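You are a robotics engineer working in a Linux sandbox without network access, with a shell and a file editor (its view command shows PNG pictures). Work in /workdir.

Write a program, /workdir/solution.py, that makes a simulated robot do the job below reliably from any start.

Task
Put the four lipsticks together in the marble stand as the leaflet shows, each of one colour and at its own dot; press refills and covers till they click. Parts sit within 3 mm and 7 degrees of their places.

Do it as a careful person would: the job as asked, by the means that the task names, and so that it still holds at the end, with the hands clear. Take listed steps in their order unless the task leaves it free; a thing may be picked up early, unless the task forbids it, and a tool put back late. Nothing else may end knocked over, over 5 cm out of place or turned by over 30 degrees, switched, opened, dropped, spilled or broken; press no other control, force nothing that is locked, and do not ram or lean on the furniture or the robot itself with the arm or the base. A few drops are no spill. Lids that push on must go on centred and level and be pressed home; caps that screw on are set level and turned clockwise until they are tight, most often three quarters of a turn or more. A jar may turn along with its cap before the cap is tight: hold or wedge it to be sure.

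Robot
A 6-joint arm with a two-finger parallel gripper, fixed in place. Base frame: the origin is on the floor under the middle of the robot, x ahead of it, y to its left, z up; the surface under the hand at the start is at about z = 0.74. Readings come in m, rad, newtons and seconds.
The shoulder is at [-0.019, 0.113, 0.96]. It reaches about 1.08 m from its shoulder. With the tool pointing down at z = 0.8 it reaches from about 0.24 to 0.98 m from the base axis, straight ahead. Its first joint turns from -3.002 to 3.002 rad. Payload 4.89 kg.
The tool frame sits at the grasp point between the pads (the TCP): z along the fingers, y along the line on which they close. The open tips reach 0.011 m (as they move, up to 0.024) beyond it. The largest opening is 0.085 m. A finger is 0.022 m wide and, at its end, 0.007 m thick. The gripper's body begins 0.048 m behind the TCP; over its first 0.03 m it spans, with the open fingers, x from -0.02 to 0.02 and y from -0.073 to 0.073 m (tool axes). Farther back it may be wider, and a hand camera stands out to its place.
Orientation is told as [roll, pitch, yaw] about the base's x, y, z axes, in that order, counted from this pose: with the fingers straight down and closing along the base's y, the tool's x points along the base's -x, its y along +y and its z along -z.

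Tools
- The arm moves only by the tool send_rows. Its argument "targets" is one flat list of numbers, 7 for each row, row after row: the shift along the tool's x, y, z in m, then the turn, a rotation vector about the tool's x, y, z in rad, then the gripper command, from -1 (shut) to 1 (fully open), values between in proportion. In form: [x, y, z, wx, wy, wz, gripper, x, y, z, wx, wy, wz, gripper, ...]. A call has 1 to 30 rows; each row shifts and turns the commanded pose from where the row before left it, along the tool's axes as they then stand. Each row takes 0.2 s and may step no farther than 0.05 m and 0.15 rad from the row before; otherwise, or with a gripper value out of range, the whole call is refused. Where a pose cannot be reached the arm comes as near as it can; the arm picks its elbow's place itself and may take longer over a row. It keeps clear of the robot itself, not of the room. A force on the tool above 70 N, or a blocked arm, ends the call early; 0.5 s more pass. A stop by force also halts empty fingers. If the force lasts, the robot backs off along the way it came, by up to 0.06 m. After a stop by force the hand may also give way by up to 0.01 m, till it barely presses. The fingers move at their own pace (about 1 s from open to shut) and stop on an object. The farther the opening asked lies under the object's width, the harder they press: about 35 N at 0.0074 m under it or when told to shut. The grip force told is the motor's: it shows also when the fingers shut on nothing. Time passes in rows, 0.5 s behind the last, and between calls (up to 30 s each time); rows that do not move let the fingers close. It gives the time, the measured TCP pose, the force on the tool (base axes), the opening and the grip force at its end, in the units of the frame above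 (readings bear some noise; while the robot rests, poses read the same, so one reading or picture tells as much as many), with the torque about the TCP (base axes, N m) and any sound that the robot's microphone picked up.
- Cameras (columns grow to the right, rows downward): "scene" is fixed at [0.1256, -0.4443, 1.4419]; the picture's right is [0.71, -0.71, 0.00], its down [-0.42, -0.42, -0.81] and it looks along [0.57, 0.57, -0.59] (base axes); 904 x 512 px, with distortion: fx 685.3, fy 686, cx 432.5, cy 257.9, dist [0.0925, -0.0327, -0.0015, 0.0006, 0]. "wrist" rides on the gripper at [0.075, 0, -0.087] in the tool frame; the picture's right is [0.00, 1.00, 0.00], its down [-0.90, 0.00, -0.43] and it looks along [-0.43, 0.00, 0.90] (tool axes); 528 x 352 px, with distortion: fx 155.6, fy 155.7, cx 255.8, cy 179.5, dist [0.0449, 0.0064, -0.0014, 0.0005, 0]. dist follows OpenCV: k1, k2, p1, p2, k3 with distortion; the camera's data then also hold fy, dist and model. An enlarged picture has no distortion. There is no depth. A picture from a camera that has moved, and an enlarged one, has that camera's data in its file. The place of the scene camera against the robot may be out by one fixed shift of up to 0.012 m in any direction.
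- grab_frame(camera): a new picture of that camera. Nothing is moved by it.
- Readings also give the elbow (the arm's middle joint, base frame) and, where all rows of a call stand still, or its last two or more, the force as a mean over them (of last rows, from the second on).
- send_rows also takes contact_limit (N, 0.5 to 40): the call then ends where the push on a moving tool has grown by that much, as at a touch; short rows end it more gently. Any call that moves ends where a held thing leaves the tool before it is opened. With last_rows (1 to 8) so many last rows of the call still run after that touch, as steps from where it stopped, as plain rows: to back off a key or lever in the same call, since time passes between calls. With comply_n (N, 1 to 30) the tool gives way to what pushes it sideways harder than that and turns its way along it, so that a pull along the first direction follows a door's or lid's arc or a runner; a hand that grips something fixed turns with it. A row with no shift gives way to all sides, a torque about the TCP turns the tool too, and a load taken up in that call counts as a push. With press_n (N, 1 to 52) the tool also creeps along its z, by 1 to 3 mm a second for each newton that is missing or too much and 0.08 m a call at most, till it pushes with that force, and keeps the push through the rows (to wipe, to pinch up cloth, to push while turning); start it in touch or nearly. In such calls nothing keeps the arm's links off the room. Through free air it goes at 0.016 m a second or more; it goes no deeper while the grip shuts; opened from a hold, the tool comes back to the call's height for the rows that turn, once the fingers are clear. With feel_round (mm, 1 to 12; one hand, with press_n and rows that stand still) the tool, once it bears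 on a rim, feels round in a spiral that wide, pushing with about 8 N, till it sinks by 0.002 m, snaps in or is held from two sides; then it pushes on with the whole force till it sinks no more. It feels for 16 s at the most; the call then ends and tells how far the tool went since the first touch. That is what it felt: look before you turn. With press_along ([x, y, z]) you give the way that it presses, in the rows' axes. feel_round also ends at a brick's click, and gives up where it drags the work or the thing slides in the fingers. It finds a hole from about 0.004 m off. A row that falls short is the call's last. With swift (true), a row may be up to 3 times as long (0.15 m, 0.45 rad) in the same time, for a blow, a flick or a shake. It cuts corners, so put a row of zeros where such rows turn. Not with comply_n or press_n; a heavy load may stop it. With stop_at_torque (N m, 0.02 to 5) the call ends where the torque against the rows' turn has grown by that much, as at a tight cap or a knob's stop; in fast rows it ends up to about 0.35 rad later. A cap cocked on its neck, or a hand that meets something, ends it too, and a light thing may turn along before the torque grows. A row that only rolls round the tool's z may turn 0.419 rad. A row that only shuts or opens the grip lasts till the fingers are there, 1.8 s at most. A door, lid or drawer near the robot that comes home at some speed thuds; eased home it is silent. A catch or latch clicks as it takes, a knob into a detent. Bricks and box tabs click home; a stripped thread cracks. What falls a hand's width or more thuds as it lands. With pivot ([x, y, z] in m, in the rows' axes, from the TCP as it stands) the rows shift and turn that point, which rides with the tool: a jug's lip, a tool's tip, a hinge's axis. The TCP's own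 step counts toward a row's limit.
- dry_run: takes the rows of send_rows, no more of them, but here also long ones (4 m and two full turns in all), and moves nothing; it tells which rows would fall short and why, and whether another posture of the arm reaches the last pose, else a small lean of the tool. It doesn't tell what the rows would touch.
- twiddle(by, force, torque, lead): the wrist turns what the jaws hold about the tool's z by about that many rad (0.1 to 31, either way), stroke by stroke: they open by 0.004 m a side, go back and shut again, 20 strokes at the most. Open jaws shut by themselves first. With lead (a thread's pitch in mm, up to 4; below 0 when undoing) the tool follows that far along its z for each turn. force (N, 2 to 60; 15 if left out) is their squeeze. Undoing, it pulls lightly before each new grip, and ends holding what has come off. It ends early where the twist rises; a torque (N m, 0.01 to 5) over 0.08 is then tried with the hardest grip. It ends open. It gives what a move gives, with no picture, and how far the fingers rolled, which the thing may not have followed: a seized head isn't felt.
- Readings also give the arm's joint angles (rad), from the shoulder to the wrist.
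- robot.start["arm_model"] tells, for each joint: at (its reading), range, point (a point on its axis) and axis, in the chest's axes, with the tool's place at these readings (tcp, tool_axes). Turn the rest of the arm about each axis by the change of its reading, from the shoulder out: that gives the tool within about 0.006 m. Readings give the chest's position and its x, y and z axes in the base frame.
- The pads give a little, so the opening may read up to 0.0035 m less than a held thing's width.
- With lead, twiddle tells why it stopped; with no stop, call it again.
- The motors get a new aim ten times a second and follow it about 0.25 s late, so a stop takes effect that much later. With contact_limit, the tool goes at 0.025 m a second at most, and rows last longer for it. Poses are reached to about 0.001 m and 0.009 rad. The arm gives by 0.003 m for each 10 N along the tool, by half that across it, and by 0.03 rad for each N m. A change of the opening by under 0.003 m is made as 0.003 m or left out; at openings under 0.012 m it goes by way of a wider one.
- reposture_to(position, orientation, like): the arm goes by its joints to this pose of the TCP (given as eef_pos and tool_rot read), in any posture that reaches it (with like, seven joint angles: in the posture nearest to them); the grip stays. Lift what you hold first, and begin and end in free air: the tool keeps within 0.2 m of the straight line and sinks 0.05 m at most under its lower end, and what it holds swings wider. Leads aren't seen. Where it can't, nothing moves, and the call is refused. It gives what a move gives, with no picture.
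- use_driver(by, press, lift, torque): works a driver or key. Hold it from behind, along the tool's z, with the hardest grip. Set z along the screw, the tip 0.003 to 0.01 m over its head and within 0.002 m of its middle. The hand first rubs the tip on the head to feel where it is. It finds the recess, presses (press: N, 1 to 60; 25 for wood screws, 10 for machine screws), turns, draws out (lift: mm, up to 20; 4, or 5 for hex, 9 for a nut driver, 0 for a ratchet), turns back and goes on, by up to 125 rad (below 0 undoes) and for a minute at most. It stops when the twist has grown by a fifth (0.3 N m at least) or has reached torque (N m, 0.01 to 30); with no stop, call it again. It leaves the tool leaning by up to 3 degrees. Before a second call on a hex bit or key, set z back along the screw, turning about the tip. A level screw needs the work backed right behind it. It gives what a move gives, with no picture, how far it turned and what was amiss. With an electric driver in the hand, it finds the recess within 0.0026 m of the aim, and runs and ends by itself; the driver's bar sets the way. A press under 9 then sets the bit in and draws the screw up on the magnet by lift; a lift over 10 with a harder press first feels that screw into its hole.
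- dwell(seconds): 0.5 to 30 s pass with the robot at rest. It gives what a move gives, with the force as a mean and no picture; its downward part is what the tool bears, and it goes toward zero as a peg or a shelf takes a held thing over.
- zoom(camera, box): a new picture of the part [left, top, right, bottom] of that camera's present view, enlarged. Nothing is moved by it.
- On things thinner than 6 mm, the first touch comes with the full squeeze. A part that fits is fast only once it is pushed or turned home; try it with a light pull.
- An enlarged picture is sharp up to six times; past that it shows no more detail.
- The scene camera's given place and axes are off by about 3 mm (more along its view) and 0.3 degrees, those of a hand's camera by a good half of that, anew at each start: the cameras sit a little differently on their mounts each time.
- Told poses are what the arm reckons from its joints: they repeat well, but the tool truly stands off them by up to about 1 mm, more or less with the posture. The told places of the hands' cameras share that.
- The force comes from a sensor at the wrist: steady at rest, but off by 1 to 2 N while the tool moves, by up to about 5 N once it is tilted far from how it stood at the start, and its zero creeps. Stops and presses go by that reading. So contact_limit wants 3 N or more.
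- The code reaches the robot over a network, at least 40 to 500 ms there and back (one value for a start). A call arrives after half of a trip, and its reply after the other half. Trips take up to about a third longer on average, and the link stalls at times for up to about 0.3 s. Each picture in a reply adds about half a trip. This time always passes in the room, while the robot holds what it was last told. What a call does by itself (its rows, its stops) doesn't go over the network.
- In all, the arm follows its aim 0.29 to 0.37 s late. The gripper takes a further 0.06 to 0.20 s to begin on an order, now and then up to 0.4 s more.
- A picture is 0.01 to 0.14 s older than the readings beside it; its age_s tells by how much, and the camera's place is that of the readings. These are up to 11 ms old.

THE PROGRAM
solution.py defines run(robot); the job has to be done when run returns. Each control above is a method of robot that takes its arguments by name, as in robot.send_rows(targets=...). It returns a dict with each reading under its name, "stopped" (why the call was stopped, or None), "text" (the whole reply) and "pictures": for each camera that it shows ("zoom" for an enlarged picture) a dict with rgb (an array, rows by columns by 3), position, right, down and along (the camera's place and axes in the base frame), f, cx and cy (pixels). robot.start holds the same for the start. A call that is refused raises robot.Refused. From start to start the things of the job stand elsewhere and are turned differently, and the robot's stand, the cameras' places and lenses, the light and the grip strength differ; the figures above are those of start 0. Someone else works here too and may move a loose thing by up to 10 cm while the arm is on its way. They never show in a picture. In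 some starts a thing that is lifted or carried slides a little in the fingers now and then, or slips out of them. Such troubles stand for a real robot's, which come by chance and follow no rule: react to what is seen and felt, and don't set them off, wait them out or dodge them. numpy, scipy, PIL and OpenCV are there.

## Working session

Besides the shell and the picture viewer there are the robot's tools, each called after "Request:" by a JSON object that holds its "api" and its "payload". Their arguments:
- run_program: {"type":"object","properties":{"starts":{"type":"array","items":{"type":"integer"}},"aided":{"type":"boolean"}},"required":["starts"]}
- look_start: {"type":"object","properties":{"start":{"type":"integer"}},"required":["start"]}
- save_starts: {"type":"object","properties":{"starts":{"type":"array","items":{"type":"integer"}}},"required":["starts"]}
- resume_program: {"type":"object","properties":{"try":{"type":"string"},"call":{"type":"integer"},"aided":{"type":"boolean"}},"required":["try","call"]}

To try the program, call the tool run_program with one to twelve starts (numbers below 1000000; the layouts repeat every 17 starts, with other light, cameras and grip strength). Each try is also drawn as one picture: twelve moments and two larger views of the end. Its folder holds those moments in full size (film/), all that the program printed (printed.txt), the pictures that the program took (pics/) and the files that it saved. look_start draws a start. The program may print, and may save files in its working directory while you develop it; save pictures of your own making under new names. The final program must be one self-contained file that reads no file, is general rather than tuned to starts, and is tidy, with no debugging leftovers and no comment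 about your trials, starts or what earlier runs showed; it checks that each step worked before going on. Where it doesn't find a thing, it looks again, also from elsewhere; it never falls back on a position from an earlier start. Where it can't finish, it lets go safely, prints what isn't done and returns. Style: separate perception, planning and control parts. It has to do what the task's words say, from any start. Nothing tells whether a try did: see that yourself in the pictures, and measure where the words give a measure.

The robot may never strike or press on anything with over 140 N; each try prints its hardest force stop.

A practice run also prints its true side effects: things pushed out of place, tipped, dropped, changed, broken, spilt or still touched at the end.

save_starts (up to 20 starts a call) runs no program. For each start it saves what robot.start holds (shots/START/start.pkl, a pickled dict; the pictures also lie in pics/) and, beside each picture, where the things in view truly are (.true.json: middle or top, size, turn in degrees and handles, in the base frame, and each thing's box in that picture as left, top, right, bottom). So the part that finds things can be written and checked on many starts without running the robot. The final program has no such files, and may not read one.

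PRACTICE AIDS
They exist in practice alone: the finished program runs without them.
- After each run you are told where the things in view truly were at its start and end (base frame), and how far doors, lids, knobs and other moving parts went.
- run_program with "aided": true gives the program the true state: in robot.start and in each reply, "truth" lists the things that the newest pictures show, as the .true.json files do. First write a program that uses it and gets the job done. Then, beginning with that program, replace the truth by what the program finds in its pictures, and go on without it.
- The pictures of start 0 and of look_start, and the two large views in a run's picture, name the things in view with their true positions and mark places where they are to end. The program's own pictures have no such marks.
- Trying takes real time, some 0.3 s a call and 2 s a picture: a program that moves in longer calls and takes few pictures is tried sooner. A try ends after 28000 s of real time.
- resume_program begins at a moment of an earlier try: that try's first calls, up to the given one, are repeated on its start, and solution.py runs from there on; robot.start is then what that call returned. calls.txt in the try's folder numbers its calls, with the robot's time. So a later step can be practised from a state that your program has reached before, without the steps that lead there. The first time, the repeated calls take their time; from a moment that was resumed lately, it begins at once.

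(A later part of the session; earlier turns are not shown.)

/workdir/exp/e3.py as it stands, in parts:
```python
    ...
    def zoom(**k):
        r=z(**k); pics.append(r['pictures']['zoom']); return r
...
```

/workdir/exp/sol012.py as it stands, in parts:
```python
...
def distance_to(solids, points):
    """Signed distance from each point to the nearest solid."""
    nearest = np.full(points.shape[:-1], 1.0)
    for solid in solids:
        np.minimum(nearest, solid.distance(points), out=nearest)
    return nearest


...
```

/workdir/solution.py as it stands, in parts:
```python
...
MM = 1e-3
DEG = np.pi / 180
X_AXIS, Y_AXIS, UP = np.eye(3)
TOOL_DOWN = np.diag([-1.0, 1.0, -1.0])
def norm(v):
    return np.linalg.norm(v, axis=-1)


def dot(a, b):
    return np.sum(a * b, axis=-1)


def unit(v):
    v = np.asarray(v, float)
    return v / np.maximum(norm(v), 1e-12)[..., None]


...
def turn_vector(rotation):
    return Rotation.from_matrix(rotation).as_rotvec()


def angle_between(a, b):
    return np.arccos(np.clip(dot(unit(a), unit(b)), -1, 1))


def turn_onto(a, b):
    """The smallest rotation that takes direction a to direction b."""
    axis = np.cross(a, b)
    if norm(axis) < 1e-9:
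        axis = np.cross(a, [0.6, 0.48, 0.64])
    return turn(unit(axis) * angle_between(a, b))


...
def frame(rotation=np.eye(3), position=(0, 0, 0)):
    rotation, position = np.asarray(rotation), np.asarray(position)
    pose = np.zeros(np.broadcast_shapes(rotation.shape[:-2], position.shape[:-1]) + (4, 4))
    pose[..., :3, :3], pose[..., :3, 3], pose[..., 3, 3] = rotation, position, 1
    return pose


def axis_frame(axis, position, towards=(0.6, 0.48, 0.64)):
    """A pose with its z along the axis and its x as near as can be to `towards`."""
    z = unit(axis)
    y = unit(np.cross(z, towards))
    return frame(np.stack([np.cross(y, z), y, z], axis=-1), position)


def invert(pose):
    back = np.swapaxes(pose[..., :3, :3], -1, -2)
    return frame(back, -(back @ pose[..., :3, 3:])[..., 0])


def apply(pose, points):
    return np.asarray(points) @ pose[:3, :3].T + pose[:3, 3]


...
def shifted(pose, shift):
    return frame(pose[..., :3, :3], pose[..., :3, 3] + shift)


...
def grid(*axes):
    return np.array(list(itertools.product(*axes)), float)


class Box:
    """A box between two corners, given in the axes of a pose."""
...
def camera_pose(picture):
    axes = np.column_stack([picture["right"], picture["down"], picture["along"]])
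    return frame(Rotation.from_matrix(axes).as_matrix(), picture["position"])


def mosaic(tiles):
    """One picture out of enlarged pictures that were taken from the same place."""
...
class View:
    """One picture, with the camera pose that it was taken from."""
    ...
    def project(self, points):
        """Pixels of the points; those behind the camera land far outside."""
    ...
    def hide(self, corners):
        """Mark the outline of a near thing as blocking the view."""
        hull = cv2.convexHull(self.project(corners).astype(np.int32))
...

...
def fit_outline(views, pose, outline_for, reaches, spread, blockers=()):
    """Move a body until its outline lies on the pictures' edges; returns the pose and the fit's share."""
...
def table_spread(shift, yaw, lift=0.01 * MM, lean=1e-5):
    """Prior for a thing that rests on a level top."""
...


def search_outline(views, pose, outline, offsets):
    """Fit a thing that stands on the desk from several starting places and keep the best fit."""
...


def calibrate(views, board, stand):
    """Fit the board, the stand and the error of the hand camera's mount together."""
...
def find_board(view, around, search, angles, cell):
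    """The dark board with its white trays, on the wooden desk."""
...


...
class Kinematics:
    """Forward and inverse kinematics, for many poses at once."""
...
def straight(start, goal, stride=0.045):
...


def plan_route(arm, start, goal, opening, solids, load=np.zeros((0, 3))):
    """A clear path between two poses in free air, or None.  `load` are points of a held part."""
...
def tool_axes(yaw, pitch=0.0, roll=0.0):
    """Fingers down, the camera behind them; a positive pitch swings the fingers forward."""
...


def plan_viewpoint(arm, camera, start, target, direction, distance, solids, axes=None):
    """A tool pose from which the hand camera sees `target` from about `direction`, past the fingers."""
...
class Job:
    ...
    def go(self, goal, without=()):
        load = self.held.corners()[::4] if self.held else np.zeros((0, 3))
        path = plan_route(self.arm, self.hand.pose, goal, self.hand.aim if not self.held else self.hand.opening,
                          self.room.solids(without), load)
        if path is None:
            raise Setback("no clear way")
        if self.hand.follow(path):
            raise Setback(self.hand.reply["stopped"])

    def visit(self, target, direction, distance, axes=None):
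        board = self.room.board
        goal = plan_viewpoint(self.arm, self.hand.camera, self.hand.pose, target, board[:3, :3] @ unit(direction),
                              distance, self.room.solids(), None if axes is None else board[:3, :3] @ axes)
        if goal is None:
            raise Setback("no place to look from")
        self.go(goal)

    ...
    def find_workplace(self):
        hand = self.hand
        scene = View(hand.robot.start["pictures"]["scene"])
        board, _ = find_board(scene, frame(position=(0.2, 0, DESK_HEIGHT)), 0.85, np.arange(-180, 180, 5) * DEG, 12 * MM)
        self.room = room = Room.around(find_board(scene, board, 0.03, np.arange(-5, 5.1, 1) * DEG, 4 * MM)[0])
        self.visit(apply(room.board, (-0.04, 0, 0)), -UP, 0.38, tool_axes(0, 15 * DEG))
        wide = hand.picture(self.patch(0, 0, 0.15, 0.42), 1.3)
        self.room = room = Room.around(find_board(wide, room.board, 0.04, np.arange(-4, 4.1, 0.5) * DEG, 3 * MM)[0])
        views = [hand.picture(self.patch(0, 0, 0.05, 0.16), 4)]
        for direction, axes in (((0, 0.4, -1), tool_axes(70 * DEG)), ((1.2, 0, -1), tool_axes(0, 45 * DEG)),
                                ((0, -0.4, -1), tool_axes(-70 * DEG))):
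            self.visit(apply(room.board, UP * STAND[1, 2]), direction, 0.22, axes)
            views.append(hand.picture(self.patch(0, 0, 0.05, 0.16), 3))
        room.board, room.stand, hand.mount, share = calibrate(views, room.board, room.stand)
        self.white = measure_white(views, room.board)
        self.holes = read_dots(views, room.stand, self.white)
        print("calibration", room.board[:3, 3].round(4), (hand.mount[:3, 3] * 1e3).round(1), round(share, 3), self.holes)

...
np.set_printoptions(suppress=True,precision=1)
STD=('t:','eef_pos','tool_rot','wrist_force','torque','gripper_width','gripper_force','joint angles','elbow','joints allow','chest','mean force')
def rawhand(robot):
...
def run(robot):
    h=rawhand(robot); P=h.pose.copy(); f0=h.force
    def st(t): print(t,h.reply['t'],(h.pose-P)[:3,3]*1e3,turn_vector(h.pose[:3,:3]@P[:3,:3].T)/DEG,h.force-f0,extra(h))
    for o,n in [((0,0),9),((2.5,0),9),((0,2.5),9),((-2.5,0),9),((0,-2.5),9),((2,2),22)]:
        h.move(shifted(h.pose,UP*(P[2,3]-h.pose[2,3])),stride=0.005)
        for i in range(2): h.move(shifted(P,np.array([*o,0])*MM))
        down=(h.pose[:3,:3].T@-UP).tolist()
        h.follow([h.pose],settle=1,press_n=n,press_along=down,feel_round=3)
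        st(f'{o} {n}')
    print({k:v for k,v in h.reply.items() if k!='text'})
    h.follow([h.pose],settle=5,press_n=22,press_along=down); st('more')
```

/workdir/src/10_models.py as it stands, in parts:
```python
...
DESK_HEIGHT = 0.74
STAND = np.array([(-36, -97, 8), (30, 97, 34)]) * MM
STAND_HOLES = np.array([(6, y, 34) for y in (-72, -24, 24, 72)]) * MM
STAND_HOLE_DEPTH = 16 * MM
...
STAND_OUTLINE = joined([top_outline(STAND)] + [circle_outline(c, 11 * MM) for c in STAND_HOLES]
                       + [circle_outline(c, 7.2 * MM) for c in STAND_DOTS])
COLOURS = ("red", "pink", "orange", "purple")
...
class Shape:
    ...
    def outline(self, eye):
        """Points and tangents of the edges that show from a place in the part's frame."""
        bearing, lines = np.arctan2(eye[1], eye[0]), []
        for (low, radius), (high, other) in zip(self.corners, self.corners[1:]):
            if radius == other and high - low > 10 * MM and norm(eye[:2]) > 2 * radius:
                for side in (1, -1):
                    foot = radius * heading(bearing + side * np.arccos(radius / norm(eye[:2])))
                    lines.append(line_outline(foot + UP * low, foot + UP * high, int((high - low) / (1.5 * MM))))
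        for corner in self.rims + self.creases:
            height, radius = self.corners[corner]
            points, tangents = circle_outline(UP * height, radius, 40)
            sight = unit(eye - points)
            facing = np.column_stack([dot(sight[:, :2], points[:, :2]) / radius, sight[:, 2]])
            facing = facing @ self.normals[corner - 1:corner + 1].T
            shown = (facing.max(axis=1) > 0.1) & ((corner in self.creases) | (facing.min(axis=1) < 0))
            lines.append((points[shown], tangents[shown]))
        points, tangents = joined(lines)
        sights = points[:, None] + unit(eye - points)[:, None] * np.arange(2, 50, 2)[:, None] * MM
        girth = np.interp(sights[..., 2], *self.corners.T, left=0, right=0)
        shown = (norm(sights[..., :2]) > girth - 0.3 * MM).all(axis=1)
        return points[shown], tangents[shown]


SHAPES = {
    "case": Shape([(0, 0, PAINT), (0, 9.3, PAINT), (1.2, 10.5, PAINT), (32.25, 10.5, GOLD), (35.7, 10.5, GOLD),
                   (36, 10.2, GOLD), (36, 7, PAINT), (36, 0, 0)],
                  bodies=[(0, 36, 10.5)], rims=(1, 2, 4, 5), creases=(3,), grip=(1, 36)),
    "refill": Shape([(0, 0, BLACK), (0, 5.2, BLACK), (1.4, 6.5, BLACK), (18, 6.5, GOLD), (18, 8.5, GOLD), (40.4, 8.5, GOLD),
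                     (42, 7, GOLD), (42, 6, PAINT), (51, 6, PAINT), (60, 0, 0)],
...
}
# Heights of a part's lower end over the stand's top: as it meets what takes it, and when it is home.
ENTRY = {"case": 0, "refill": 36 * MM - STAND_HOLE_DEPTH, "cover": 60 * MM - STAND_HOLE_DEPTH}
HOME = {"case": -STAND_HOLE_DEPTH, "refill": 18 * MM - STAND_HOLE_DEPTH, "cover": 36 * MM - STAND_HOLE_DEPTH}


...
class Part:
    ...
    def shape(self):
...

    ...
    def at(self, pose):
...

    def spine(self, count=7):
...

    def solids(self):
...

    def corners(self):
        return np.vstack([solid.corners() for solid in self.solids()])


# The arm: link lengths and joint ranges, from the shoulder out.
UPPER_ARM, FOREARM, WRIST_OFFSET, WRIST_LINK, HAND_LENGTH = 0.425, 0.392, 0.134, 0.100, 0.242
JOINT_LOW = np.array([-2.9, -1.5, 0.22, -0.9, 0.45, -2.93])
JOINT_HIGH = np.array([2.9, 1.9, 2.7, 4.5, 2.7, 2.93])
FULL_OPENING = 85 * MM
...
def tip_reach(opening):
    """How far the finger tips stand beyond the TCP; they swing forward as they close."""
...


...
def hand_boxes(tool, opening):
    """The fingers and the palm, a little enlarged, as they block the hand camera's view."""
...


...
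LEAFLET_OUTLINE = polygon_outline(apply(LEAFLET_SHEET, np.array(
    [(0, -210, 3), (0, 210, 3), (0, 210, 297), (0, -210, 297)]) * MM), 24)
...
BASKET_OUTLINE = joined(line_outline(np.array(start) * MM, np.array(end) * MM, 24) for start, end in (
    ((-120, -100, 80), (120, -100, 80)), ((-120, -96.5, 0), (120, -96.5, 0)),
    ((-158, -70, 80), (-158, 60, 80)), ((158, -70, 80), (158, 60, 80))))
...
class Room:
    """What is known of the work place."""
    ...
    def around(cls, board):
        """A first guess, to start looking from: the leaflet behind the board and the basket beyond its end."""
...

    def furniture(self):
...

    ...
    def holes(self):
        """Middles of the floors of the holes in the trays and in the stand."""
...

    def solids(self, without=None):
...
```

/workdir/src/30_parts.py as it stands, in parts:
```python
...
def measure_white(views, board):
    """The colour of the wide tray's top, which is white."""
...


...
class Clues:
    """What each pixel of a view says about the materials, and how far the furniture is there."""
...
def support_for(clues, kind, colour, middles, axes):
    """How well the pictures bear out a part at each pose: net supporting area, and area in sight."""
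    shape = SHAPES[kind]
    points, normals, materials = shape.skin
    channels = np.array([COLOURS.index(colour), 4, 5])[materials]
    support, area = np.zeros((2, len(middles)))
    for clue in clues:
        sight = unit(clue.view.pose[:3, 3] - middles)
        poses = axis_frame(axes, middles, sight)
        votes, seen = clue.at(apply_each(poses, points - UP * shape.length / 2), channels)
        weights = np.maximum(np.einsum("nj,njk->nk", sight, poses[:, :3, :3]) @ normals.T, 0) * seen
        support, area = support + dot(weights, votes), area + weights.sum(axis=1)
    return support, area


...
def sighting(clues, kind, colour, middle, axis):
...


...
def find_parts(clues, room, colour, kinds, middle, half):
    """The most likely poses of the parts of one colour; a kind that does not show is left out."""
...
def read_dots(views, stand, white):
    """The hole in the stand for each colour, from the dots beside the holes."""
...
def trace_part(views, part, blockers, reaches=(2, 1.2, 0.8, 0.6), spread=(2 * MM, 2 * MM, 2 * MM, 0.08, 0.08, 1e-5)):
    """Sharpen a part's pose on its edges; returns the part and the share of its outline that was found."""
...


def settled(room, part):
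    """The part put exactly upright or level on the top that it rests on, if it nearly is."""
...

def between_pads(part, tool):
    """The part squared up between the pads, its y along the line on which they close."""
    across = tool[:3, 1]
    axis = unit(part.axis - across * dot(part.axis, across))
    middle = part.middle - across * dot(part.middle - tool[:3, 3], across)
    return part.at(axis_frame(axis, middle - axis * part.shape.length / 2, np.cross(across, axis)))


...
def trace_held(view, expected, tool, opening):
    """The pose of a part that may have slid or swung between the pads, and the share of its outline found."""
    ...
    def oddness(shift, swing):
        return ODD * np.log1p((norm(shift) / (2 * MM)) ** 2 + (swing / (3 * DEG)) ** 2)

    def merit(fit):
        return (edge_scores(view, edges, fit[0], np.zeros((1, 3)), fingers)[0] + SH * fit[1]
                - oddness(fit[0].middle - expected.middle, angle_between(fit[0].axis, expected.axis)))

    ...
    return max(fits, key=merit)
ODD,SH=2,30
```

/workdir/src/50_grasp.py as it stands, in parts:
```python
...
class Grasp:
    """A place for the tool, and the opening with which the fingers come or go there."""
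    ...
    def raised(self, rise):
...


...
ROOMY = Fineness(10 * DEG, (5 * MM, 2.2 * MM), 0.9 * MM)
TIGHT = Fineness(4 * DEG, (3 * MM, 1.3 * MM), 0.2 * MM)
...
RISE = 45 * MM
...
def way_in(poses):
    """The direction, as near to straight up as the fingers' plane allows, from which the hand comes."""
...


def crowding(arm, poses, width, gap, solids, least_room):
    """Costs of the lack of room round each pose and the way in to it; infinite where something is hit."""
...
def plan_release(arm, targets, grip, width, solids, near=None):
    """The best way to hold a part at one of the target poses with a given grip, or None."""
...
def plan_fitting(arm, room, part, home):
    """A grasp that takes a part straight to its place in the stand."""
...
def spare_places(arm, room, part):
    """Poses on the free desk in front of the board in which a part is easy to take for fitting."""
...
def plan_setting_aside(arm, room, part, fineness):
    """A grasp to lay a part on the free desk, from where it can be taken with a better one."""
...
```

```bash
cd /workdir && python3 - <<'EOF'
p='/workdir/src/10_models.py'; s=open(p).read()
s=s.replace("high - low > 10 * MM and","high - low > 8 * MM and")
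s=s.replace('''# Heights of a part's lower end over the stand's top: as it meets what takes it, and when it is home.
ENTRY = {"case": 0, "refill": 36 * MM - STAND_HOLE_DEPTH, "cover": 60 * MM - STAND_HOLE_DEPTH}
HOME = {"case": -STAND_HOLE_DEPTH, "refill": 18 * MM - STAND_HOLE_DEPTH, "cover": 36 * MM - STAND_HOLE_DEPTH}
''','''KINDS = list(SHAPES)
# The height of a part's lower end over the stand's top when it is home; how far above that it meets
# the rim that guides it; and how far above that it is clear of all that takes it.
HOME = {"case": -STAND_HOLE_DEPTH, "refill": 18 * MM - STAND_HOLE_DEPTH, "cover": 36 * MM - STAND_HOLE_DEPTH}
RIM = {"case": STAND_HOLE_DEPTH, "refill": 18 * MM, "cover": 24 * MM}
CLEAR = {"case": STAND_HOLE_DEPTH, "refill": 18 * MM, "cover": 42 * MM}
''')
s=s.replace('''    def corners(self):
        return np.vstack([solid.corners() for solid in self.solids()])
''','''    def corners(self):
        return np.vstack([solid.corners() for solid in self.solids()])

    def box(self, margin):
        reach = self.shape.radius + margin
        return Box(self.pose, (-reach, -reach, -margin), (reach, reach, self.shape.length + margin))
''')
open(p,'w').write(s)
p='/workdir/src/30_parts.py'; s=open(p).read()
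s=s.replace("ODD * np.log1p","2 * np.log1p").replace("SH * fit[1]","30 * fit[1]").replace("ODD,SH=2,30\n","")
s=s.replace('''def between_pads(''','''def recognise(views, clues, room, part, rivals):
    """The part's exact pose near where it was last seen, or None.  `rivals` are kinds it could be mistaken for."""
    blockers = room.solids(without=part)

    def checked(guess, least_share):
        found, share = trace_part(views, guess, blockers)
        kept, reversed_ = (sighting(clues, *part.key, found.middle, sign * found.axis) for sign in (1, -1))
        if reversed_.support > kept.support:
            kept, (found, share) = reversed_, trace_part(views, reversed_.part, blockers)
        LOG('checked', part.key, share, kept.share)
        return settled(room, found) if share > least_share and kept.share > 0.2 else None

    found = checked(part, 0.85)
    if found is None:
        for seen in find_parts(clues, room, part.colour, rivals, part.middle, (0.045, 0.045)):
            if seen.part.key == part.key:
                found = checked(seen.part, 0.55)
    return found


def height_over_home(clues, part):
    """How far a part stands above its place in the stand; infinite if it does not show there."""
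    rises = np.arange(0, CLEAR[part.kind] + 3 * MM, MM)
    support, area = support_for(clues, *part.key, part.middle + rises[:, None] * UP, np.tile(UP, (len(rises), 1)))
    best = np.argmax(support - 0.1 * area)
    LOG('height', part.key, rises[best], support[best] / max(area[best], 1e-4))
    return rises[best] if support[best] > 0.15 * max(area[best], 1e-4) else np.inf


def between_pads(''')
open(p,'w').write(s)
EOF
cat > src/60_hand.py <<'EOF'


# ========================================================================= control

class Setback(Exception):
    """A step did not go as planned; the task looks again and has another go."""


class Hand:
    """Moves the tool, works the fingers and takes pictures."""

    GIVE = 0.28 * MM       # how far the arm yields to a newton

    def __init__(self, robot):
        self.robot = robot
        self.arm = Kinematics(np.add(robot.start["chest position"], robot.start["arm_model"]["point"][0]))
        self.snapped = False
        self.note(robot.start)
        self.aim = self.opening
        self.lens = View(robot.start["pictures"]["wrist"])
        self.told_camera = invert(self.pose) @ self.lens.told
        self.mount = np.eye(4)

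    @property
    def camera(self):
        """The hand camera's pose in the tool frame."""
        return self.told_camera @ self.mount

    def note(self, reply):
        self.pose = frame(Rotation.from_euler("xyz", reply["tool_rot"]).as_matrix() @ TOOL_DOWN, reply["eef_pos"])
        self.opening = reply["gripper_width"]
        self.force = np.array(reply["wrist_force"])
        self.snapped |= any(sound in str(reply.get("heard")) for sound in ("snap", "click"))
        self.reply = reply

    def follow(self, path, settle=2, **options):
        """Send the poses as rows; returns why the arm stopped early, or None."""
        poses = np.array([self.pose, *path] + [path[-1]] * settle)
        steps = invert(poses[:-1]) @ poses[1:]
        command = np.full(len(steps), np.clip(2 * self.aim / FULL_OPENING - 1, -1, 1))
        rows = np.column_stack([steps[:, :3, 3], turn_vector(steps[:, :3, :3]), command])
        for first in range(0, len(rows), 30):
            reply = self.robot.send_rows(targets=rows[first:first + 30].ravel().tolist(), **options)
            self.note(reply)
            if reply["stopped"]:
                return reply["stopped"]
        return None

    def travel(self, path):
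        """Follow a path through free air, where any stop is a setback."""
        stopped = self.follow(path)
        if stopped:
            raise Setback(stopped)

    def move(self, goal, stride=0.02):
        self.travel(straight(self.pose, goal, stride))

    def feel_towards(self, goal, force=5):
        """Move slowly until the goal or a touch; returns the way that is left."""
        self.follow(straight(self.pose, goal, 3 * MM), contact_limit=force)
        return norm((goal - self.pose)[:3, 3])

    def shift(self, by):
        self.follow(straight(self.pose, shifted(self.pose, by), 5 * MM))

    def press_down(self, force, **options):
        down = self.pose[:3, :3].T @ -UP
        self.follow([self.pose], settle=4, press_n=float(np.clip(force, 2, 30)), press_along=down.tolist(), **options)

    def ease(self, at_rest):
        """Give way until the tool hardly pushes on anything."""
        for _ in range(4):
            if norm(self.force - at_rest) > 3:
                self.shift((self.force - at_rest) * self.GIVE * (0.5, 0.5, 1))

    def set_fingers(self, opening):
        """Small changes go by way of a wider opening, as the gripper cannot make them."""
        small = 0.3 * MM < abs(opening - self.opening) < 3.3 * MM and self.aim > 0
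        for self.aim in [max(opening, self.opening) + 4 * MM] * small + [opening]:
            self.follow([self.pose], settle=0)

    def picture(self, points, zoom=6.0):
        """The hand camera's view of the points, pieced together from as many enlarged pictures as it takes."""
        self.lens.pose = self.pose @ self.camera
        pixels = np.clip(self.lens.project(points), 0, self.lens.size)
        low, high = pixels.min(axis=0), pixels.max(axis=0)
        half = self.lens.size / zoom / 2
        counts = np.maximum(np.ceil((high - low - 0.2 * half) / (1.8 * half)), 1).astype(int)
        middles = (low + high) / 2 + (grid(*map(range, counts)) - (counts - 1) / 2) * 1.8 * half
        tiles = []
        for middle in np.clip(middles, half, self.lens.size - half):
            box = np.round(np.concatenate([middle - half, middle + half])).astype(int).tolist()
            tiles.append(self.robot.zoom(camera="wrist", box=box)["pictures"]["zoom"])
        self.pose = camera_pose(tiles[0]) @ invert(self.told_camera)
        return View(mosaic(tiles), self.mount)

    def look(self, points, zoom=6.0):
        """A picture in which the hand's own parts are marked as such."""
        return self.picture(points, zoom).hide(hand_boxes(self.pose, self.opening))
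EOF
cat > src/70_task.py <<'EOF'


# ============================================================================ task

class Job:
    """Keeps track of the parts and takes them to the stand one by one."""

    TRIES = 9

    def __init__(self, robot):
        self.hand = Hand(robot)
        self.arm = self.hand.arm
        self.room = None
        self.white = np.ones(3)
        self.holes = {}
        self.fitted = set()
        self.tries = dict.fromkeys(itertools.product(KINDS, COLOURS), 0)
        self.surveys = 0
        self.held = None      # in the tool's frame
        self.held_width = 0.0

    # -------------------------------------------------------------- getting about

    def in_hand(self):
        return self.held.at(self.hand.pose @ self.held.pose)

    def home(self, kind, colour):
        return self.room.stand @ frame(position=STAND_HOLES[self.holes[colour]] + UP * HOME[kind])

    def go(self, goal):
        load = self.held.corners()[::4] if self.held else np.zeros((0, 3))
        path = plan_route(self.arm, self.hand.pose, goal, self.hand.opening, self.room.solids(), load)
        if path is None:
            raise Setback("no clear way")
        self.hand.travel(path)

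    def visit(self, target, direction, distance, axes=None):
        """Take the hand camera to where it sees the target; direction and axes are in the board's frame."""
        board = self.room.board[:3, :3]
        goal = plan_viewpoint(self.arm, self.hand.camera, self.hand.pose, target, board @ unit(direction),
                              distance, self.room.solids(), None if axes is None else board @ axes)
        if goal is None:
            raise Setback("no place to look from")
        self.go(goal)

    # -------------------------------------------------------------------- looking

    def patch(self, x, y, half_x, half_y):
        return apply(self.room.board, grid((x - half_x, x, x + half_x), (y - half_y, y, y + half_y), (0, 0.03)))

    def clues(self, views, shrink=1, masked=()):
        screens = self.room.furniture() + [self.room.parts[key].box(4 * MM) for key in masked]
        return [Clues(view, self.white, screens, shrink) for view in views]

    def find_workplace(self):
        """Find the board and the stand, set the hand camera right on them and read the dots."""
        hand = self.hand
        scene = View(hand.robot.start["pictures"]["scene"])
        board, _ = find_board(scene, frame(position=(0.2, 0, DESK_HEIGHT)), 0.85, np.arange(-180, 180, 5) * DEG, 12 * MM)
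        self.room = room = Room.around(find_board(scene, board, 0.03, np.arange(-5, 5.1, 1) * DEG, 4 * MM)[0])
        self.visit(apply(room.board, (-0.04, 0, 0)), -UP, 0.38, tool_axes(0, 15 * DEG))
        wide = hand.look(self.patch(0, 0, 0.15, 0.42), 1.3)
        self.room = room = Room.around(find_board(wide, room.board, 0.04, np.arange(-4, 4.1, 0.5) * DEG, 3 * MM)[0])
        views = [hand.look(self.patch(0, 0, 0.05, 0.16), 4)]
        for direction, axes in (((0, 0.4, -1), tool_axes(70 * DEG)), ((1.2, 0, -1), tool_axes(0, 45 * DEG)),
                                ((0, -0.4, -1), tool_axes(-70 * DEG))):
            self.visit(apply(room.board, UP * STAND[1, 2]), direction, 0.22, axes)
            views.append(hand.look(self.patch(0, 0, 0.05, 0.16), 3))
        room.board, room.stand, hand.mount, share = calibrate(views, room.board, room.stand)
        self.white = measure_white(views, room.board)
        self.holes = read_dots(views, room.stand, self.white)
        LOG("calibration", room.board[:3, 3], hand.mount[:3, 3] * 1e3, share, self.holes)

    def survey(self):
        """Look over the whole desk for the parts that are still loose, each time from other places."""
        room, views = self.room, []
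        sideways = (0, 0.4, -0.4)[self.surveys % 3]
        for index, y in enumerate(np.linspace(-0.36, 0.36, 5)):
            if (index + self.surveys) % 2:
                self.visit(apply(room.board, (0, y, 0)), (0, sideways, -1), 0.36, tool_axes(0))
            else:
                self.visit(apply(room.board, (-0.04, y, 0)), (0.7, -sideways, -1), 0.36, tool_axes(0, 30 * DEG))
            low, high = max(y - 0.33, -0.55), min(y + 0.33, 0.55)
            views.append(self.hand.look(self.patch(-0.02, (low + high) / 2, 0.24, (high - low) / 2), 3))
            if index == 2 and not self.surveys:
                leaflet = self.hand.look(self.patch(0.25, 0, 0.12, 0.25), 2)
        if not self.surveys:
            room.leaflet, _ = search_outline(views + [leaflet], room.leaflet, LEAFLET_OUTLINE,
                                             grid([0], np.arange(-0.15, 0.16, 0.03), [0]))
            room.basket, _ = search_outline(views, room.basket, BASKET_OUTLINE, grid(*[(-0.03, 0, 0.03)] * 2, [0]))
        self.surveys += 1
        room.parts = {key: room.parts[key] for key in self.fitted}
        clues = self.clues(views, masked=self.fitted)
        for colour in COLOURS:
            for seen in find_parts(clues, room, colour, self.loose_kinds(colour), room.board[:3, 3], (0.3, 0.6)):
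                room.parts[seen.part.key] = settled(room, seen.part)
        LOG("survey", len(room.parts)); KEEP(views, "survey", self)

    def loose_kinds(self, colour):
        return [kind for kind in KINDS if (kind, colour) not in self.fitted]

    def look_closely(self, part, views):
        """Add a picture of the part to the views and find it in them; None if it is not there."""
        views.append(self.hand.look(part.box(12 * MM).corners()))
        found = recognise(views, self.clues(views, 2, self.fitted), self.room, part, self.loose_kinds(part.colour))
        KEEP(views[-1:], "pick", self, key=part.key, pose=(found or part).pose)
        if found:
            self.room.parts[part.key] = found
            LOG("look", part.key, DIFF(part.pose, found.pose), TRUE(found))
        return found

    def locate(self, key):
        """A close look at a part; if it is not where it was, a survey first.  Returns the part and the views."""
        for again in (False, True):
            if again:
                self.survey()
            if key in self.room.parts:
                views = []
                self.visit(self.room.parts[key].middle, (0.2, 0.25 * (-1) ** self.tries[key], -1), 0.2)
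                if self.look_closely(self.room.parts[key], views):
                    return self.room.parts[key], views
        raise Setback("it was not found")

    def set_stand(self, stand):
        self.room.stand = stand
        for key in self.fitted:
            self.room.parts[key] = Part(*key, self.home(*key))

    def inspect_stand(self):
        """See where the stand is and that all that was put in it is still in place."""
        room = self.room
        self.visit(apply(room.stand, UP * 0.05), (0.8, 0, -1), 0.23, tool_axes(0, 35 * DEG))
        view = self.hand.look(apply(room.stand, grid((-0.04, 0.035), (-0.1, 0.1), (0.03, 0.1))), 3.5)
        blockers = [solid for part in room.parts.values() for solid in part.solids()]
        stand, share = fit_outline([view], room.stand, lambda eye: STAND_OUTLINE, (4, 2, 1.2, 0.8),
                                   table_spread(3 * MM, 0.02), blockers)
        LOG("inspect", DIFF(room.stand, stand), share); KEEP([view], "stand", self, pose=stand)
        self.set_stand(stand)
        clues = self.clues([view], 2)
        for colour, kind in itertools.product(COLOURS, reversed(KINDS)):
            covered = any((upper, colour) in self.fitted for upper in KINDS[KINDS.index(kind) + 1:])
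            if (kind, colour) in self.fitted and not covered:
                part = room.parts[kind, colour]
                rise = height_over_home(clues, part)
                if rise > 4.5 * MM:
                    self.fitted.remove(part.key)
                    room.parts[part.key] = part.at(shifted(part.pose, UP * min(rise, CLEAR[kind])))

    def measure_held(self):
        """See how the part sits between the pads now."""
        hand = self.hand
        if abs(hand.opening - self.held_width) > 3.6 * MM:
            raise Setback("it slipped out")
        if abs(self.held.axis[1]) < 0.5:
            view = hand.picture(self.in_hand().box(8 * MM).corners())
            found, share = trace_held(view, self.in_hand(), hand.pose, hand.opening)
            LOG("held", DIFF(self.in_hand().pose, found.pose), share, hand.opening, TRUE(found))
            KEEP([view], "held", self, key=found.key, pose=found.pose, expected=self.in_hand().pose)
            if share > 0.55:
                self.held = found.at(invert(hand.pose) @ found.pose)

    # ------------------------------------------------------------------- handling

    def choose_grasp(self, part):
        """The grasp to use, and whether the part can go straight to the stand with it."""
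        direct = plan_fitting(self.arm, self.room, part, self.home(*part.key))
        if direct and direct.cost < 4:
            return direct, True
        aside = plan_setting_aside(self.arm, self.room, part, ROOMY)
        if direct and (aside is None or direct.cost < aside.cost + 2 or self.tries[part.key] > 3):
            return direct, True
        if aside is None and self.tries[part.key] > 1:
            aside = plan_setting_aside(self.arm, self.room, part, TIGHT)
        if aside is None:
            raise Setback("there is no room for the fingers")
        return aside, False

    def pick(self, key):
        """Take a part up; returns whether it is held so that it can be fitted."""
        hand = self.hand
        part, views = self.locate(key)
        grasp, direct = self.choose_grasp(part)
        hand.set_fingers(grasp.opening)
        self.go(grasp.raised(RISE))
        seen = self.look_closely(part, views)
        if seen is None:
            raise Setback("it has moved")
        grasp = carried_over(self.arm, self.room, grasp, part, seen)
        if grasp is None:
            grasp, direct = self.choose_grasp(seen)
            self.go(shifted(hand.pose, UP * 0.02))
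            hand.set_fingers(grasp.opening)
            self.go(grasp.raised(RISE))
        LOG("grasp", direct, GRIP(grasp, seen))
        hand.move(grasp.raised(25 * MM))
        hand.feel_towards(grasp.raised(12 * MM))
        left = hand.feel_towards(grasp.raised(-0.5 * MM))
        LOG("down", DIFF(grasp.pose, hand.pose), hand.force)
        if left > 3.5 * MM:
            raise Setback("the fingers met something")
        hand.set_fingers(0)
        LOG("shut", hand.opening, hand.reply["gripper_force"], hand.force)
        if abs(hand.opening - grasp.width) > 3.6 * MM:
            raise Setback("the fingers missed it")
        seen = between_pads(seen, hand.pose)
        self.held, self.held_width = seen.at(invert(hand.pose) @ seen.pose), grasp.width
        del self.room.parts[key]
        hand.move(shifted(hand.pose, way_in(hand.pose) * RISE), 12 * MM)
        return direct

    def plan_letting_go(self, targets, near=None):
        return plan_release(self.arm, targets, invert(self.held.pose), self.held_width, self.room.solids(), near)

    def let_go(self, pose):
        """Open the fingers and rise clear of the part, which is left at the pose."""
        self.room.parts[self.held.key], self.held = self.held.at(pose), None
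        self.hand.set_fingers(self.held_width + 6 * MM)
        self.hand.move(shifted(self.hand.pose, way_in(self.hand.pose) * RISE), 15 * MM)

    def lay_aside(self):
        """Lay the held part down on the free desk."""
        places = spare_places(self.arm, self.room, self.in_hand())
        release = self.plan_letting_go(places)
        if release is None:
            raise Setback("there is no way to lay it down")
        self.go(release.raised(RISE))
        place = release.pose @ self.held.pose
        self.measure_held()
        release = self.plan_letting_go([place], self.hand.pose) or release
        self.go(release.raised(20 * MM))
        self.hand.feel_towards(release.raised(-0.7 * MM), 4)
        LOG("laid", DIFF(release.pose, self.hand.pose), self.hand.force)
        self.let_go(self.in_hand().pose)

    def sight_hole(self):
        """The held part's place, as the camera sees the stand from here; None if it is not in sight."""
        room, hole = self.room, STAND_HOLES[self.holes[self.held.colour]]
        view = self.hand.look(apply(room.stand, hole + grid((-0.04, 0.024), (-0.035, 0.035), [0])), 3)
        blockers = [solid for part in (*room.parts.values(), self.in_hand()) for solid in part.solids()]
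        spread = np.array([MM, MM, 0.5 * MM, 1e-3, 1e-3, 2e-3])
        stand, share = fit_outline([view], room.stand, lambda eye: STAND_OUTLINE, (2, 1.2, 0.8, 0.5), spread, blockers)
        LOG("stand", DIFF(room.stand, stand), share); KEEP([view], "stand", self, pose=stand)
        return stand @ invert(room.stand) @ self.home(*self.held.key) if share > 0.5 else None

    def slide_in(self, seat):
        """Lower the held part onto its seat, feeling for the way in at the rim; returns whether it got there."""
        hand, kind = self.hand, self.held.kind

        def height():
            return hand.pose[2, 3] - seat[2, 3]

        at_rest = hand.force
        for search in ({}, {"feel_round": 4}, None):
            hand.feel_towards(shifted(hand.pose, -UP * (height() + MM)))
            LOG("slide", height() * 1e3, (hand.pose - seat)[:2, 3] * 1e3, hand.force - at_rest)
            if height() < 6 * MM or height() > RIM[kind] + 4 * MM or search is None:
                break
            hand.press_down(at_rest[2] + 9, **search)
            LOG("press", search, height() * 1e3, (hand.pose - seat)[:2, 3] * 1e3, hand.force - at_rest)
        return height() < 6 * MM

    def press_home(self, at_rest):
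        """Push until the part snaps in, taking a new hold if the pads slide; returns whether it snapped."""
        hand, start = self.hand, self.hand.pose
        for _ in range(3):
            for _ in range(14):
                push = (hand.force - at_rest)[2]
                if hand.snapped or push > 40 or hand.pose[2, 3] < start[2, 3] - 5.5 * MM:
                    break
                hand.shift(-UP * np.clip((15 - push) * hand.GIVE, 1.3 * MM, 3.5 * MM))
                LOG("push", (hand.pose - start)[2, 3] * 1e3, hand.force - at_rest, hand.snapped)
            hand.ease(at_rest)
            if hand.snapped:
                break
            hand.set_fingers(self.held_width + 6 * MM)
            hand.shift(UP * (start[2, 3] - hand.pose[2, 3]))
            hand.set_fingers(0)
        return hand.snapped

    def fit(self):
        """Put the held part in its place; returns False if it is still in the hand."""
        hand, key = self.hand, self.held.key
        clear = CLEAR[self.held.kind]
        for attempt in range(4):
            release = self.plan_letting_go([self.home(*key)], hand.pose if attempt else None)
            if release is None:
                return False
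            self.go(shifted(release.pose, UP * (clear + 18 * MM)))
            self.measure_held()
            home = self.sight_hole()
            if home is None and attempt == 0:
                self.inspect_stand()
                continue
            release = self.plan_letting_go([self.home(*key) if home is None else home], hand.pose)
            if release is None:
                return False
            if norm(turn_vector(hand.pose[:3, :3].T @ release.pose[:3, :3])) > 8 * DEG:
                continue
            for _ in range(2):
                hand.move(shifted(release.pose, UP * (clear + 4 * MM)), 8 * MM)
            LOG("over", DIFF(shifted(release.pose, UP * (clear + 4 * MM)), hand.pose), TRUE(self.in_hand()))
            at_rest, hand.snapped = hand.force, False
            if self.slide_in(release.pose):
                done = self.held.kind == "case" or self.press_home(at_rest)
                hand.ease(at_rest)
                self.let_go(self.home(*key))
                if done:
                    self.fitted.add(key)
                return True
            hand.move(shifted(hand.pose, UP * (release.pose[2, 3] + clear + 18 * MM - hand.pose[2, 3])), 8 * MM)
        return False

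    def recover(self):
        """After a setback: rise clear, and put down whatever is still in the hand."""
        hand = self.hand
        if self.held and abs(hand.opening - self.held_width) > 3.6 * MM:
            self.held = None
        if not self.held and hand.aim == 0:
            hand.set_fingers(hand.opening + 6 * MM)
        rise = np.clip(self.room.board[2, 3] + 0.12 - hand.pose[2, 3], 0, RISE)
        hand.follow(straight(hand.pose, shifted(hand.pose, way_in(hand.pose) * rise), 12 * MM))
        if self.held:
            self.lay_aside()

    # --------------------------------------------------------------- the whole job

    def next_part(self):
        """Of the parts whose turn it is, the one that has been tried least."""
        waiting = [(self.loose_kinds(colour)[0], colour) for colour in COLOURS if self.loose_kinds(colour)]
        waiting = [key for key in waiting if self.tries[key] < self.TRIES]
        return min(waiting, key=lambda key: (KINDS.index(key[0]), self.tries[key]), default=None)

    def work(self):
        self.find_workplace()
        self.survey()
        while key := self.next_part():
            self.tries[key] += 1
            LOG("==", key, self.tries[key])
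            try:
                if self.pick(key) and self.fit():
                    self.inspect_stand()
                else:
                    self.lay_aside()
            except Setback as setback:
                print(f"{key[1]} {key[0]}: {setback}")
                self.recover()


def run(robot):
    job = Job(robot)
    job.work()
    for kind, colour in job.tries:
        if (kind, colour) not in job.fitted:
            print(f"Not done: the {colour} {kind} is not in its place.")
EOF
cat >> src/50_grasp.py <<'EOF'


def carried_over(arm, room, grasp, part, seen):
    """The same grasp on a part that has been measured anew, or None if it no longer has room."""
    rotation = turn_onto(part.axis, seen.axis)
    pose = frame(rotation, seen.middle - rotation @ part.middle) @ grasp.pose
    gap = (grasp.opening - grasp.width) / 2
    cost = crowding(arm, pose[None], grasp.width, gap, room.solids(without=seen), TIGHT.room)[0]
    moved = norm(seen.middle - part.middle) + 0.05 * angle_between(part.axis, seen.axis)
    return Grasp(pose, grasp.width, grasp.opening, grasp.cost) if np.isfinite(cost) and moved < 8 * MM else None
EOF
python3 - <<'EOF'
p='/workdir/src/30_parts.py'; s=open(p).read()
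s=s.replace('''    """The part squared up between the pads, its y along the line on which they close."""
    across = tool[:3, 1]
    axis = unit(part.axis - across * dot(part.axis, across))
    middle = part.middle - across * dot(part.middle - tool[:3, 3], across)
    return part.at(axis_frame(axis, middle - axis * part.shape.length / 2, np.cross(across, axis)))
''','''    """The part squared up between the pads; held by its side, its y is the line on which they close."""
    across = tool[:3, 1]
    middle = part.middle - across * dot(part.middle - tool[:3, 3], across)
    if abs(dot(part.axis, across)) > 0.5:
        axis, towards = across * np.sign(dot(part.axis, across)), tool[:3, 0]
    else:
        axis = unit(part.axis - across * dot(part.axis, across))
        towards = np.cross(across, axis)
    return part.at(axis_frame(axis, middle - axis * part.shape.length / 2, towards))
''')
open(p,'w').write(s)
EOF
cat > exp/util.py <<'EOF'


import pickle,time,traceback
STORE={'views':[]}; NOW={}
STD=('t:','eef_pos','tool_rot','wrist_force','torque','gripper_width','gripper_force','joint angles','elbow','joints allow','chest','mean force','truth')
def fmt(a):
    if isinstance(a,(float,np.floating)): return f"{a:.4f}" if 0<abs(a)<0.1 else f"{a:.2f}"
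    if isinstance(a,np.ndarray): return str(np.round(a,3 if np.abs(a).max()<1 and len(a)==3 and a[2]>.5 else 1).tolist())
    if isinstance(a,tuple): return '-'.join(map(str,a))
    return str(a)
def LOG(*a): print(f"[{NOW.get('n',0)} {NOW.get('t',0):.0f}]",*map(fmt,a))
def KEEP(views,tag,job,**k):
    for v in views:
        STORE['views'].append(dict(pic=dict(rgb=cv2.imencode('.png',np.uint8(np.round(v.rgb)))[1],covered=np.packbits(v.free>0.5),f=v.focal,cx=v.centre[0]+.5,cy=v.centre[1]+.5,position=v.pose[:3,3],right=v.pose[:3,0],down=v.pose[:3,1],along=v.pose[:3,2]),tool=job.hand.pose,opening=job.hand.opening,tag=tag,n=NOW.get('n'),
          room=dict(board=job.room.board,stand=job.room.stand,leaflet=job.room.leaflet,basket=job.room.basket,parts={k:p.pose for k,p in job.room.parts.items()}),fitted=set(job.fitted),**k))
    STORE.update(white=job.white,holes=job.holes,shoulder=job.arm.shoulder,camera=job.hand.camera)
def DIFF(a,b):
    if abs(a[2,2])>.9 or True: return f"d{np.round((b-a)[:3,3]*1e3,1).tolist()} {angle_between(a[:3,2],b[:3,2])/DEG:.1f}deg"
def TRUE(part):
    t=[x for x in NOW.get('truth',[]) if x['name'].endswith(part.kind)]
    if not t: return ''
    x=min(t,key=lambda x:norm(part.middle-x['centre']))
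    return f"true{np.round((part.middle-x['centre'])*1e3,1).tolist()} {angle_between(part.axis,UP)/DEG-x['tilt']:.0f}"
def GRIP(pl,part):
    g=invert(part.pose)@pl.pose; a=np.arccos(-g[2,2]); tip=apply(g,[[0,0,tip_reach(pl.width)]])[0]; d=dot(tip[:2],unit(g[:2,2]))+.011*abs(np.cos(a))
    return f"{pl.cost:.1f}(a{a/DEG:.0f}{'B' if g[2,0]>.01 else 'A'} r{np.arcsin(pl.pose[2,1])/DEG:.0f} g{(pl.opening-pl.width)*500:.1f} d{d*1e3:.1f} h{tip[2]*1e3:.0f} w{pl.width*1e3:.0f})"
class Spy:
    def __init__(s,robot): s.r=robot; s.start=robot.start; s.Refused=robot.Refused
    def __getattr__(s,name):
        def call(**k):
            r=getattr(s.r,name)(**k); NOW['n']=NOW.get('n',0)+1; NOW['t']=r.get('t',NOW.get('t',0))
            if 'truth' in r: NOW['truth']=r['truth']['things'] if isinstance(r['truth'],dict) else r['truth']
            if name=='send_rows':
                e=[l[:150] for l in r['text'].split('\n') if not l.startswith(STD) and 'changed by as much' not in l]
                if e: LOG('   !',e)
            return r
        return call
real_run=run
def run(robot):
    t=time.process_time()
    try: real_run(Spy(robot))
    except Exception: traceback.print_exc(file=__import__('sys').stdout)
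    finally: pickle.dump(STORE,open('log.pkl','wb')); LOG('END cpu',time.process_time()-t)
EOF
cat > mk.sh <<'EOF'
#!/bin/bash
cd /workdir; cat src/*.py exp/util.py $@ > solution.py; python3 -m pyflakes solution.py 2>/dev/null || python3 -m py_compile solution.py
EOF
chmod +x mk.sh; ./mk.sh
```

```text
(no output)
```

Request:
{"api": "run_program", "payload": {"starts": [9], "aided": true}}

```text
start 9: the program ran to its end; ended at 77 s after 63 calls; force stops 0; side effects: none; picture: runs/017_start9/film.png
truly, at the start (base frame, m): lipstick case middle [0.714, 0.58, 0.766], turned -88.0 degrees; lipstick case middle [0.544, 0.585, 0.766], turned 175.0 degrees; lipstick case middle [0.556, 0.297, 0.766], turned 26.0 degrees; lipstick case middle [0.54, 0.371, 0.766], turned 14.0 degrees; lipstick refill middle [0.67, 0.521, 0.781], turned -90.0 degrees; lipstick cover middle [0.537, 0.15, 0.758], turned 96.0 degrees; lipstick refill middle [0.753, 0.217, 0.749], turned 35.0 degrees; lipstick cover middle [0.702, 0.031, 0.758], turned -111.0 degrees; lipstick refill middle [0.789, 0.506, 0.749], turned -9.0 degrees; lipstick cover middle [0.608, -0.187, 0.751], turned 90.0 degrees; lipstick refill middle [0.746, 0.163, 0.749], turned 159.0 degrees; lipstick cover middle [0.5, 0.05, 0.751], turned 66.0 degrees; lipstick stand middle [0.622, 0.265, 0.761], turned -90.0 degrees; lipstick work board middle [0.625, 0.265, 0.75], turned -90.0 degrees
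truly, at the end (base frame, m): lipstick case middle [0.714, 0.58, 0.766], turned -88.0 degrees; lipstick case middle [0.544, 0.585, 0.766], turned 175.0 degrees; lipstick case middle [0.556, 0.297, 0.766], turned 26.0 degrees; lipstick case middle [0.54, 0.371, 0.766], turned 14.0 degrees; lipstick refill middle [0.67, 0.521, 0.781], turned -90.0 degrees; lipstick cover middle [0.537, 0.15, 0.758], turned 96.0 degrees; lipstick refill middle [0.753, 0.217, 0.749], turned 35.0 degrees; lipstick cover middle [0.702, 0.031, 0.758], turned -111.0 degrees; lipstick refill middle [0.789, 0.506, 0.749], turned -9.0 degrees; lipstick cover middle [0.608, -0.187, 0.751], turned 90.0 degrees; lipstick refill middle [0.746, 0.163, 0.749], turned 159.0 degrees; lipstick cover middle [0.5, 0.05, 0.751], turned 66.0 degrees; washing basket middle [0.625, 0.814, 0.78], turned -90.0 degrees; pink pyjama shorts middle [0.621, 0.834, 0.781], its own corners (two of the hem, then the upper outer ends) [[0.577, 0.849, 0.745], [0.585, 0.738, 0.746], [0.698, 0.734, 0.745], [0.72, 0.863, 0.747]], the middle of its top edge [0.649, 0.768, 0.745], 17% lying open; lipstick work board middle [0.625, 0.265, 0.75], turned -90.0 degrees; lipstick leaflet middle [0.88, 0.265, 0.873], turned -90.0 degrees
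[16 21] calibration [0.626, 0.264, 0.738] [-1.9, -1.5, -0.5] 0.99 {'red': 3, 'pink': 2, 'orange': 1, 'purple': 0}
[60 62] survey 12
[60 62] == case-red 1
[63 76] checked case-red 0.91 0.49
[63 76] look case-red d[-0.2, 0.4, -5.7] 6.0deg true[1.6, -1.6, -7.4] 6
Traceback (most recent call last):
  File "solution.py", line 1788, in run
    try: real_run(Spy(robot))
         ~~~~~~~~^^^^^^^^^^^^
  File "solution.py", line 1744, in run
    job.work()
    ~~~~~~~~^^
  File "solution.py", line 1733, in work
    if self.pick(key) and self.fit():
       ~~~~~~~~~^^^^^
  File "solution.py", line 1576, in pick
    hand.set_fingers(grasp.opening)
    ~~~~~~~~~~~~~~~~^^^^^^^^^^^^^^^
  File "solution.py", line 1373, in set_fingers
    for self.aim in [max(opening, self.opening) + 4 * MM] * small + [opening]:
                    ~~~~~~~~~~~~~~~~~~~~~~~~~~~~~~~~~~~~~~^~~~~~~
TypeError: can't multiply sequence by non-int of type 'numpy.bool'
[63 76] END cpu 10.88
```

```bash
cd /workdir && python3 - <<'EOF'
p='/workdir/src/60_hand.py'; s=open(p).read()
s=s.replace('''        small = 0.3 * MM < abs(opening - self.opening) < 3.3 * MM and self.aim > 0
        for self.aim in [max(opening, self.opening) + 4 * MM] * small + [opening]:
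            self.follow([self.pose], settle=0)
''','''        if self.aim > 0 and 0.3 * MM < abs(opening - self.opening) < 3.3 * MM:
            self.set_fingers(max(opening, self.opening) + 4 * MM)
        self.aim = opening
        self.follow([self.pose], settle=0)
''')
open(p,'w').write(s)
p='/workdir/src/70_task.py'; s=open(p).read()
s=s.replace('''            if key in self.room.parts:
                views = []
                self.visit(self.room.parts[key].middle, (0.2, 0.25 * (-1) ** self.tries[key], -1), 0.2)
                if self.look_closely(self.room.parts[key], views):
                    return self.room.parts[key], views
''','''            if key in self.room.parts:
                part = self.room.parts[key]
                first, second = viewing_directions(self.room, part)
                self.visit(part.middle, first, 0.2)
                views = [self.hand.look(part.box(12 * MM).corners())]
                self.visit(part.middle, second, 0.2)
                if self.look_closely(part, views):
                    return self.room.parts[key], views
''')
s=s.replace('KEEP(views[-1:], "pick"','KEEP(views[-1:] if len(views) > 2 else views, "pick"')
open(p,'w').write(s)
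p='/workdir/src/40_arm.py'; s=open(p).read()
s+='''

def viewing_directions(room, part):
    """Two directions, well apart and in the board's frame, in which little stands between a camera and the part."""
    directions = unit(grid((0.1, 0.35, 0.6), (-0.6, -0.3, 0, 0.3, 0.6), [-1]))
    sights = (directions @ room.board[:3, :3].T)[:, None] * np.arange(10, 200, 8)[:, None] * MM
    blocked = distance_to(room.solids(without=part), part.spine()[:, None, None] - sights).min(axis=2) < 5 * MM
    hidden = blocked.mean(axis=0)
    apart = angle_between(directions[:, None], directions)
    costs = 3 * (hidden[:, None] + hidden) + np.abs(apart - 45 * DEG) - 0.1 * (directions[:, None, 2] + directions[:, 2] + 2)
    return directions[list(np.unravel_index(costs.argmin(), costs.shape))]
'''
s=s.replace("- 0.1 * (directions[:, None, 2] + directions[:, 2] + 2)","+ directions[:, None, 2] + directions[:, 2]")
open(p,'w').write(s)
EOF
./mk.sh
```

```text
(no output)
```

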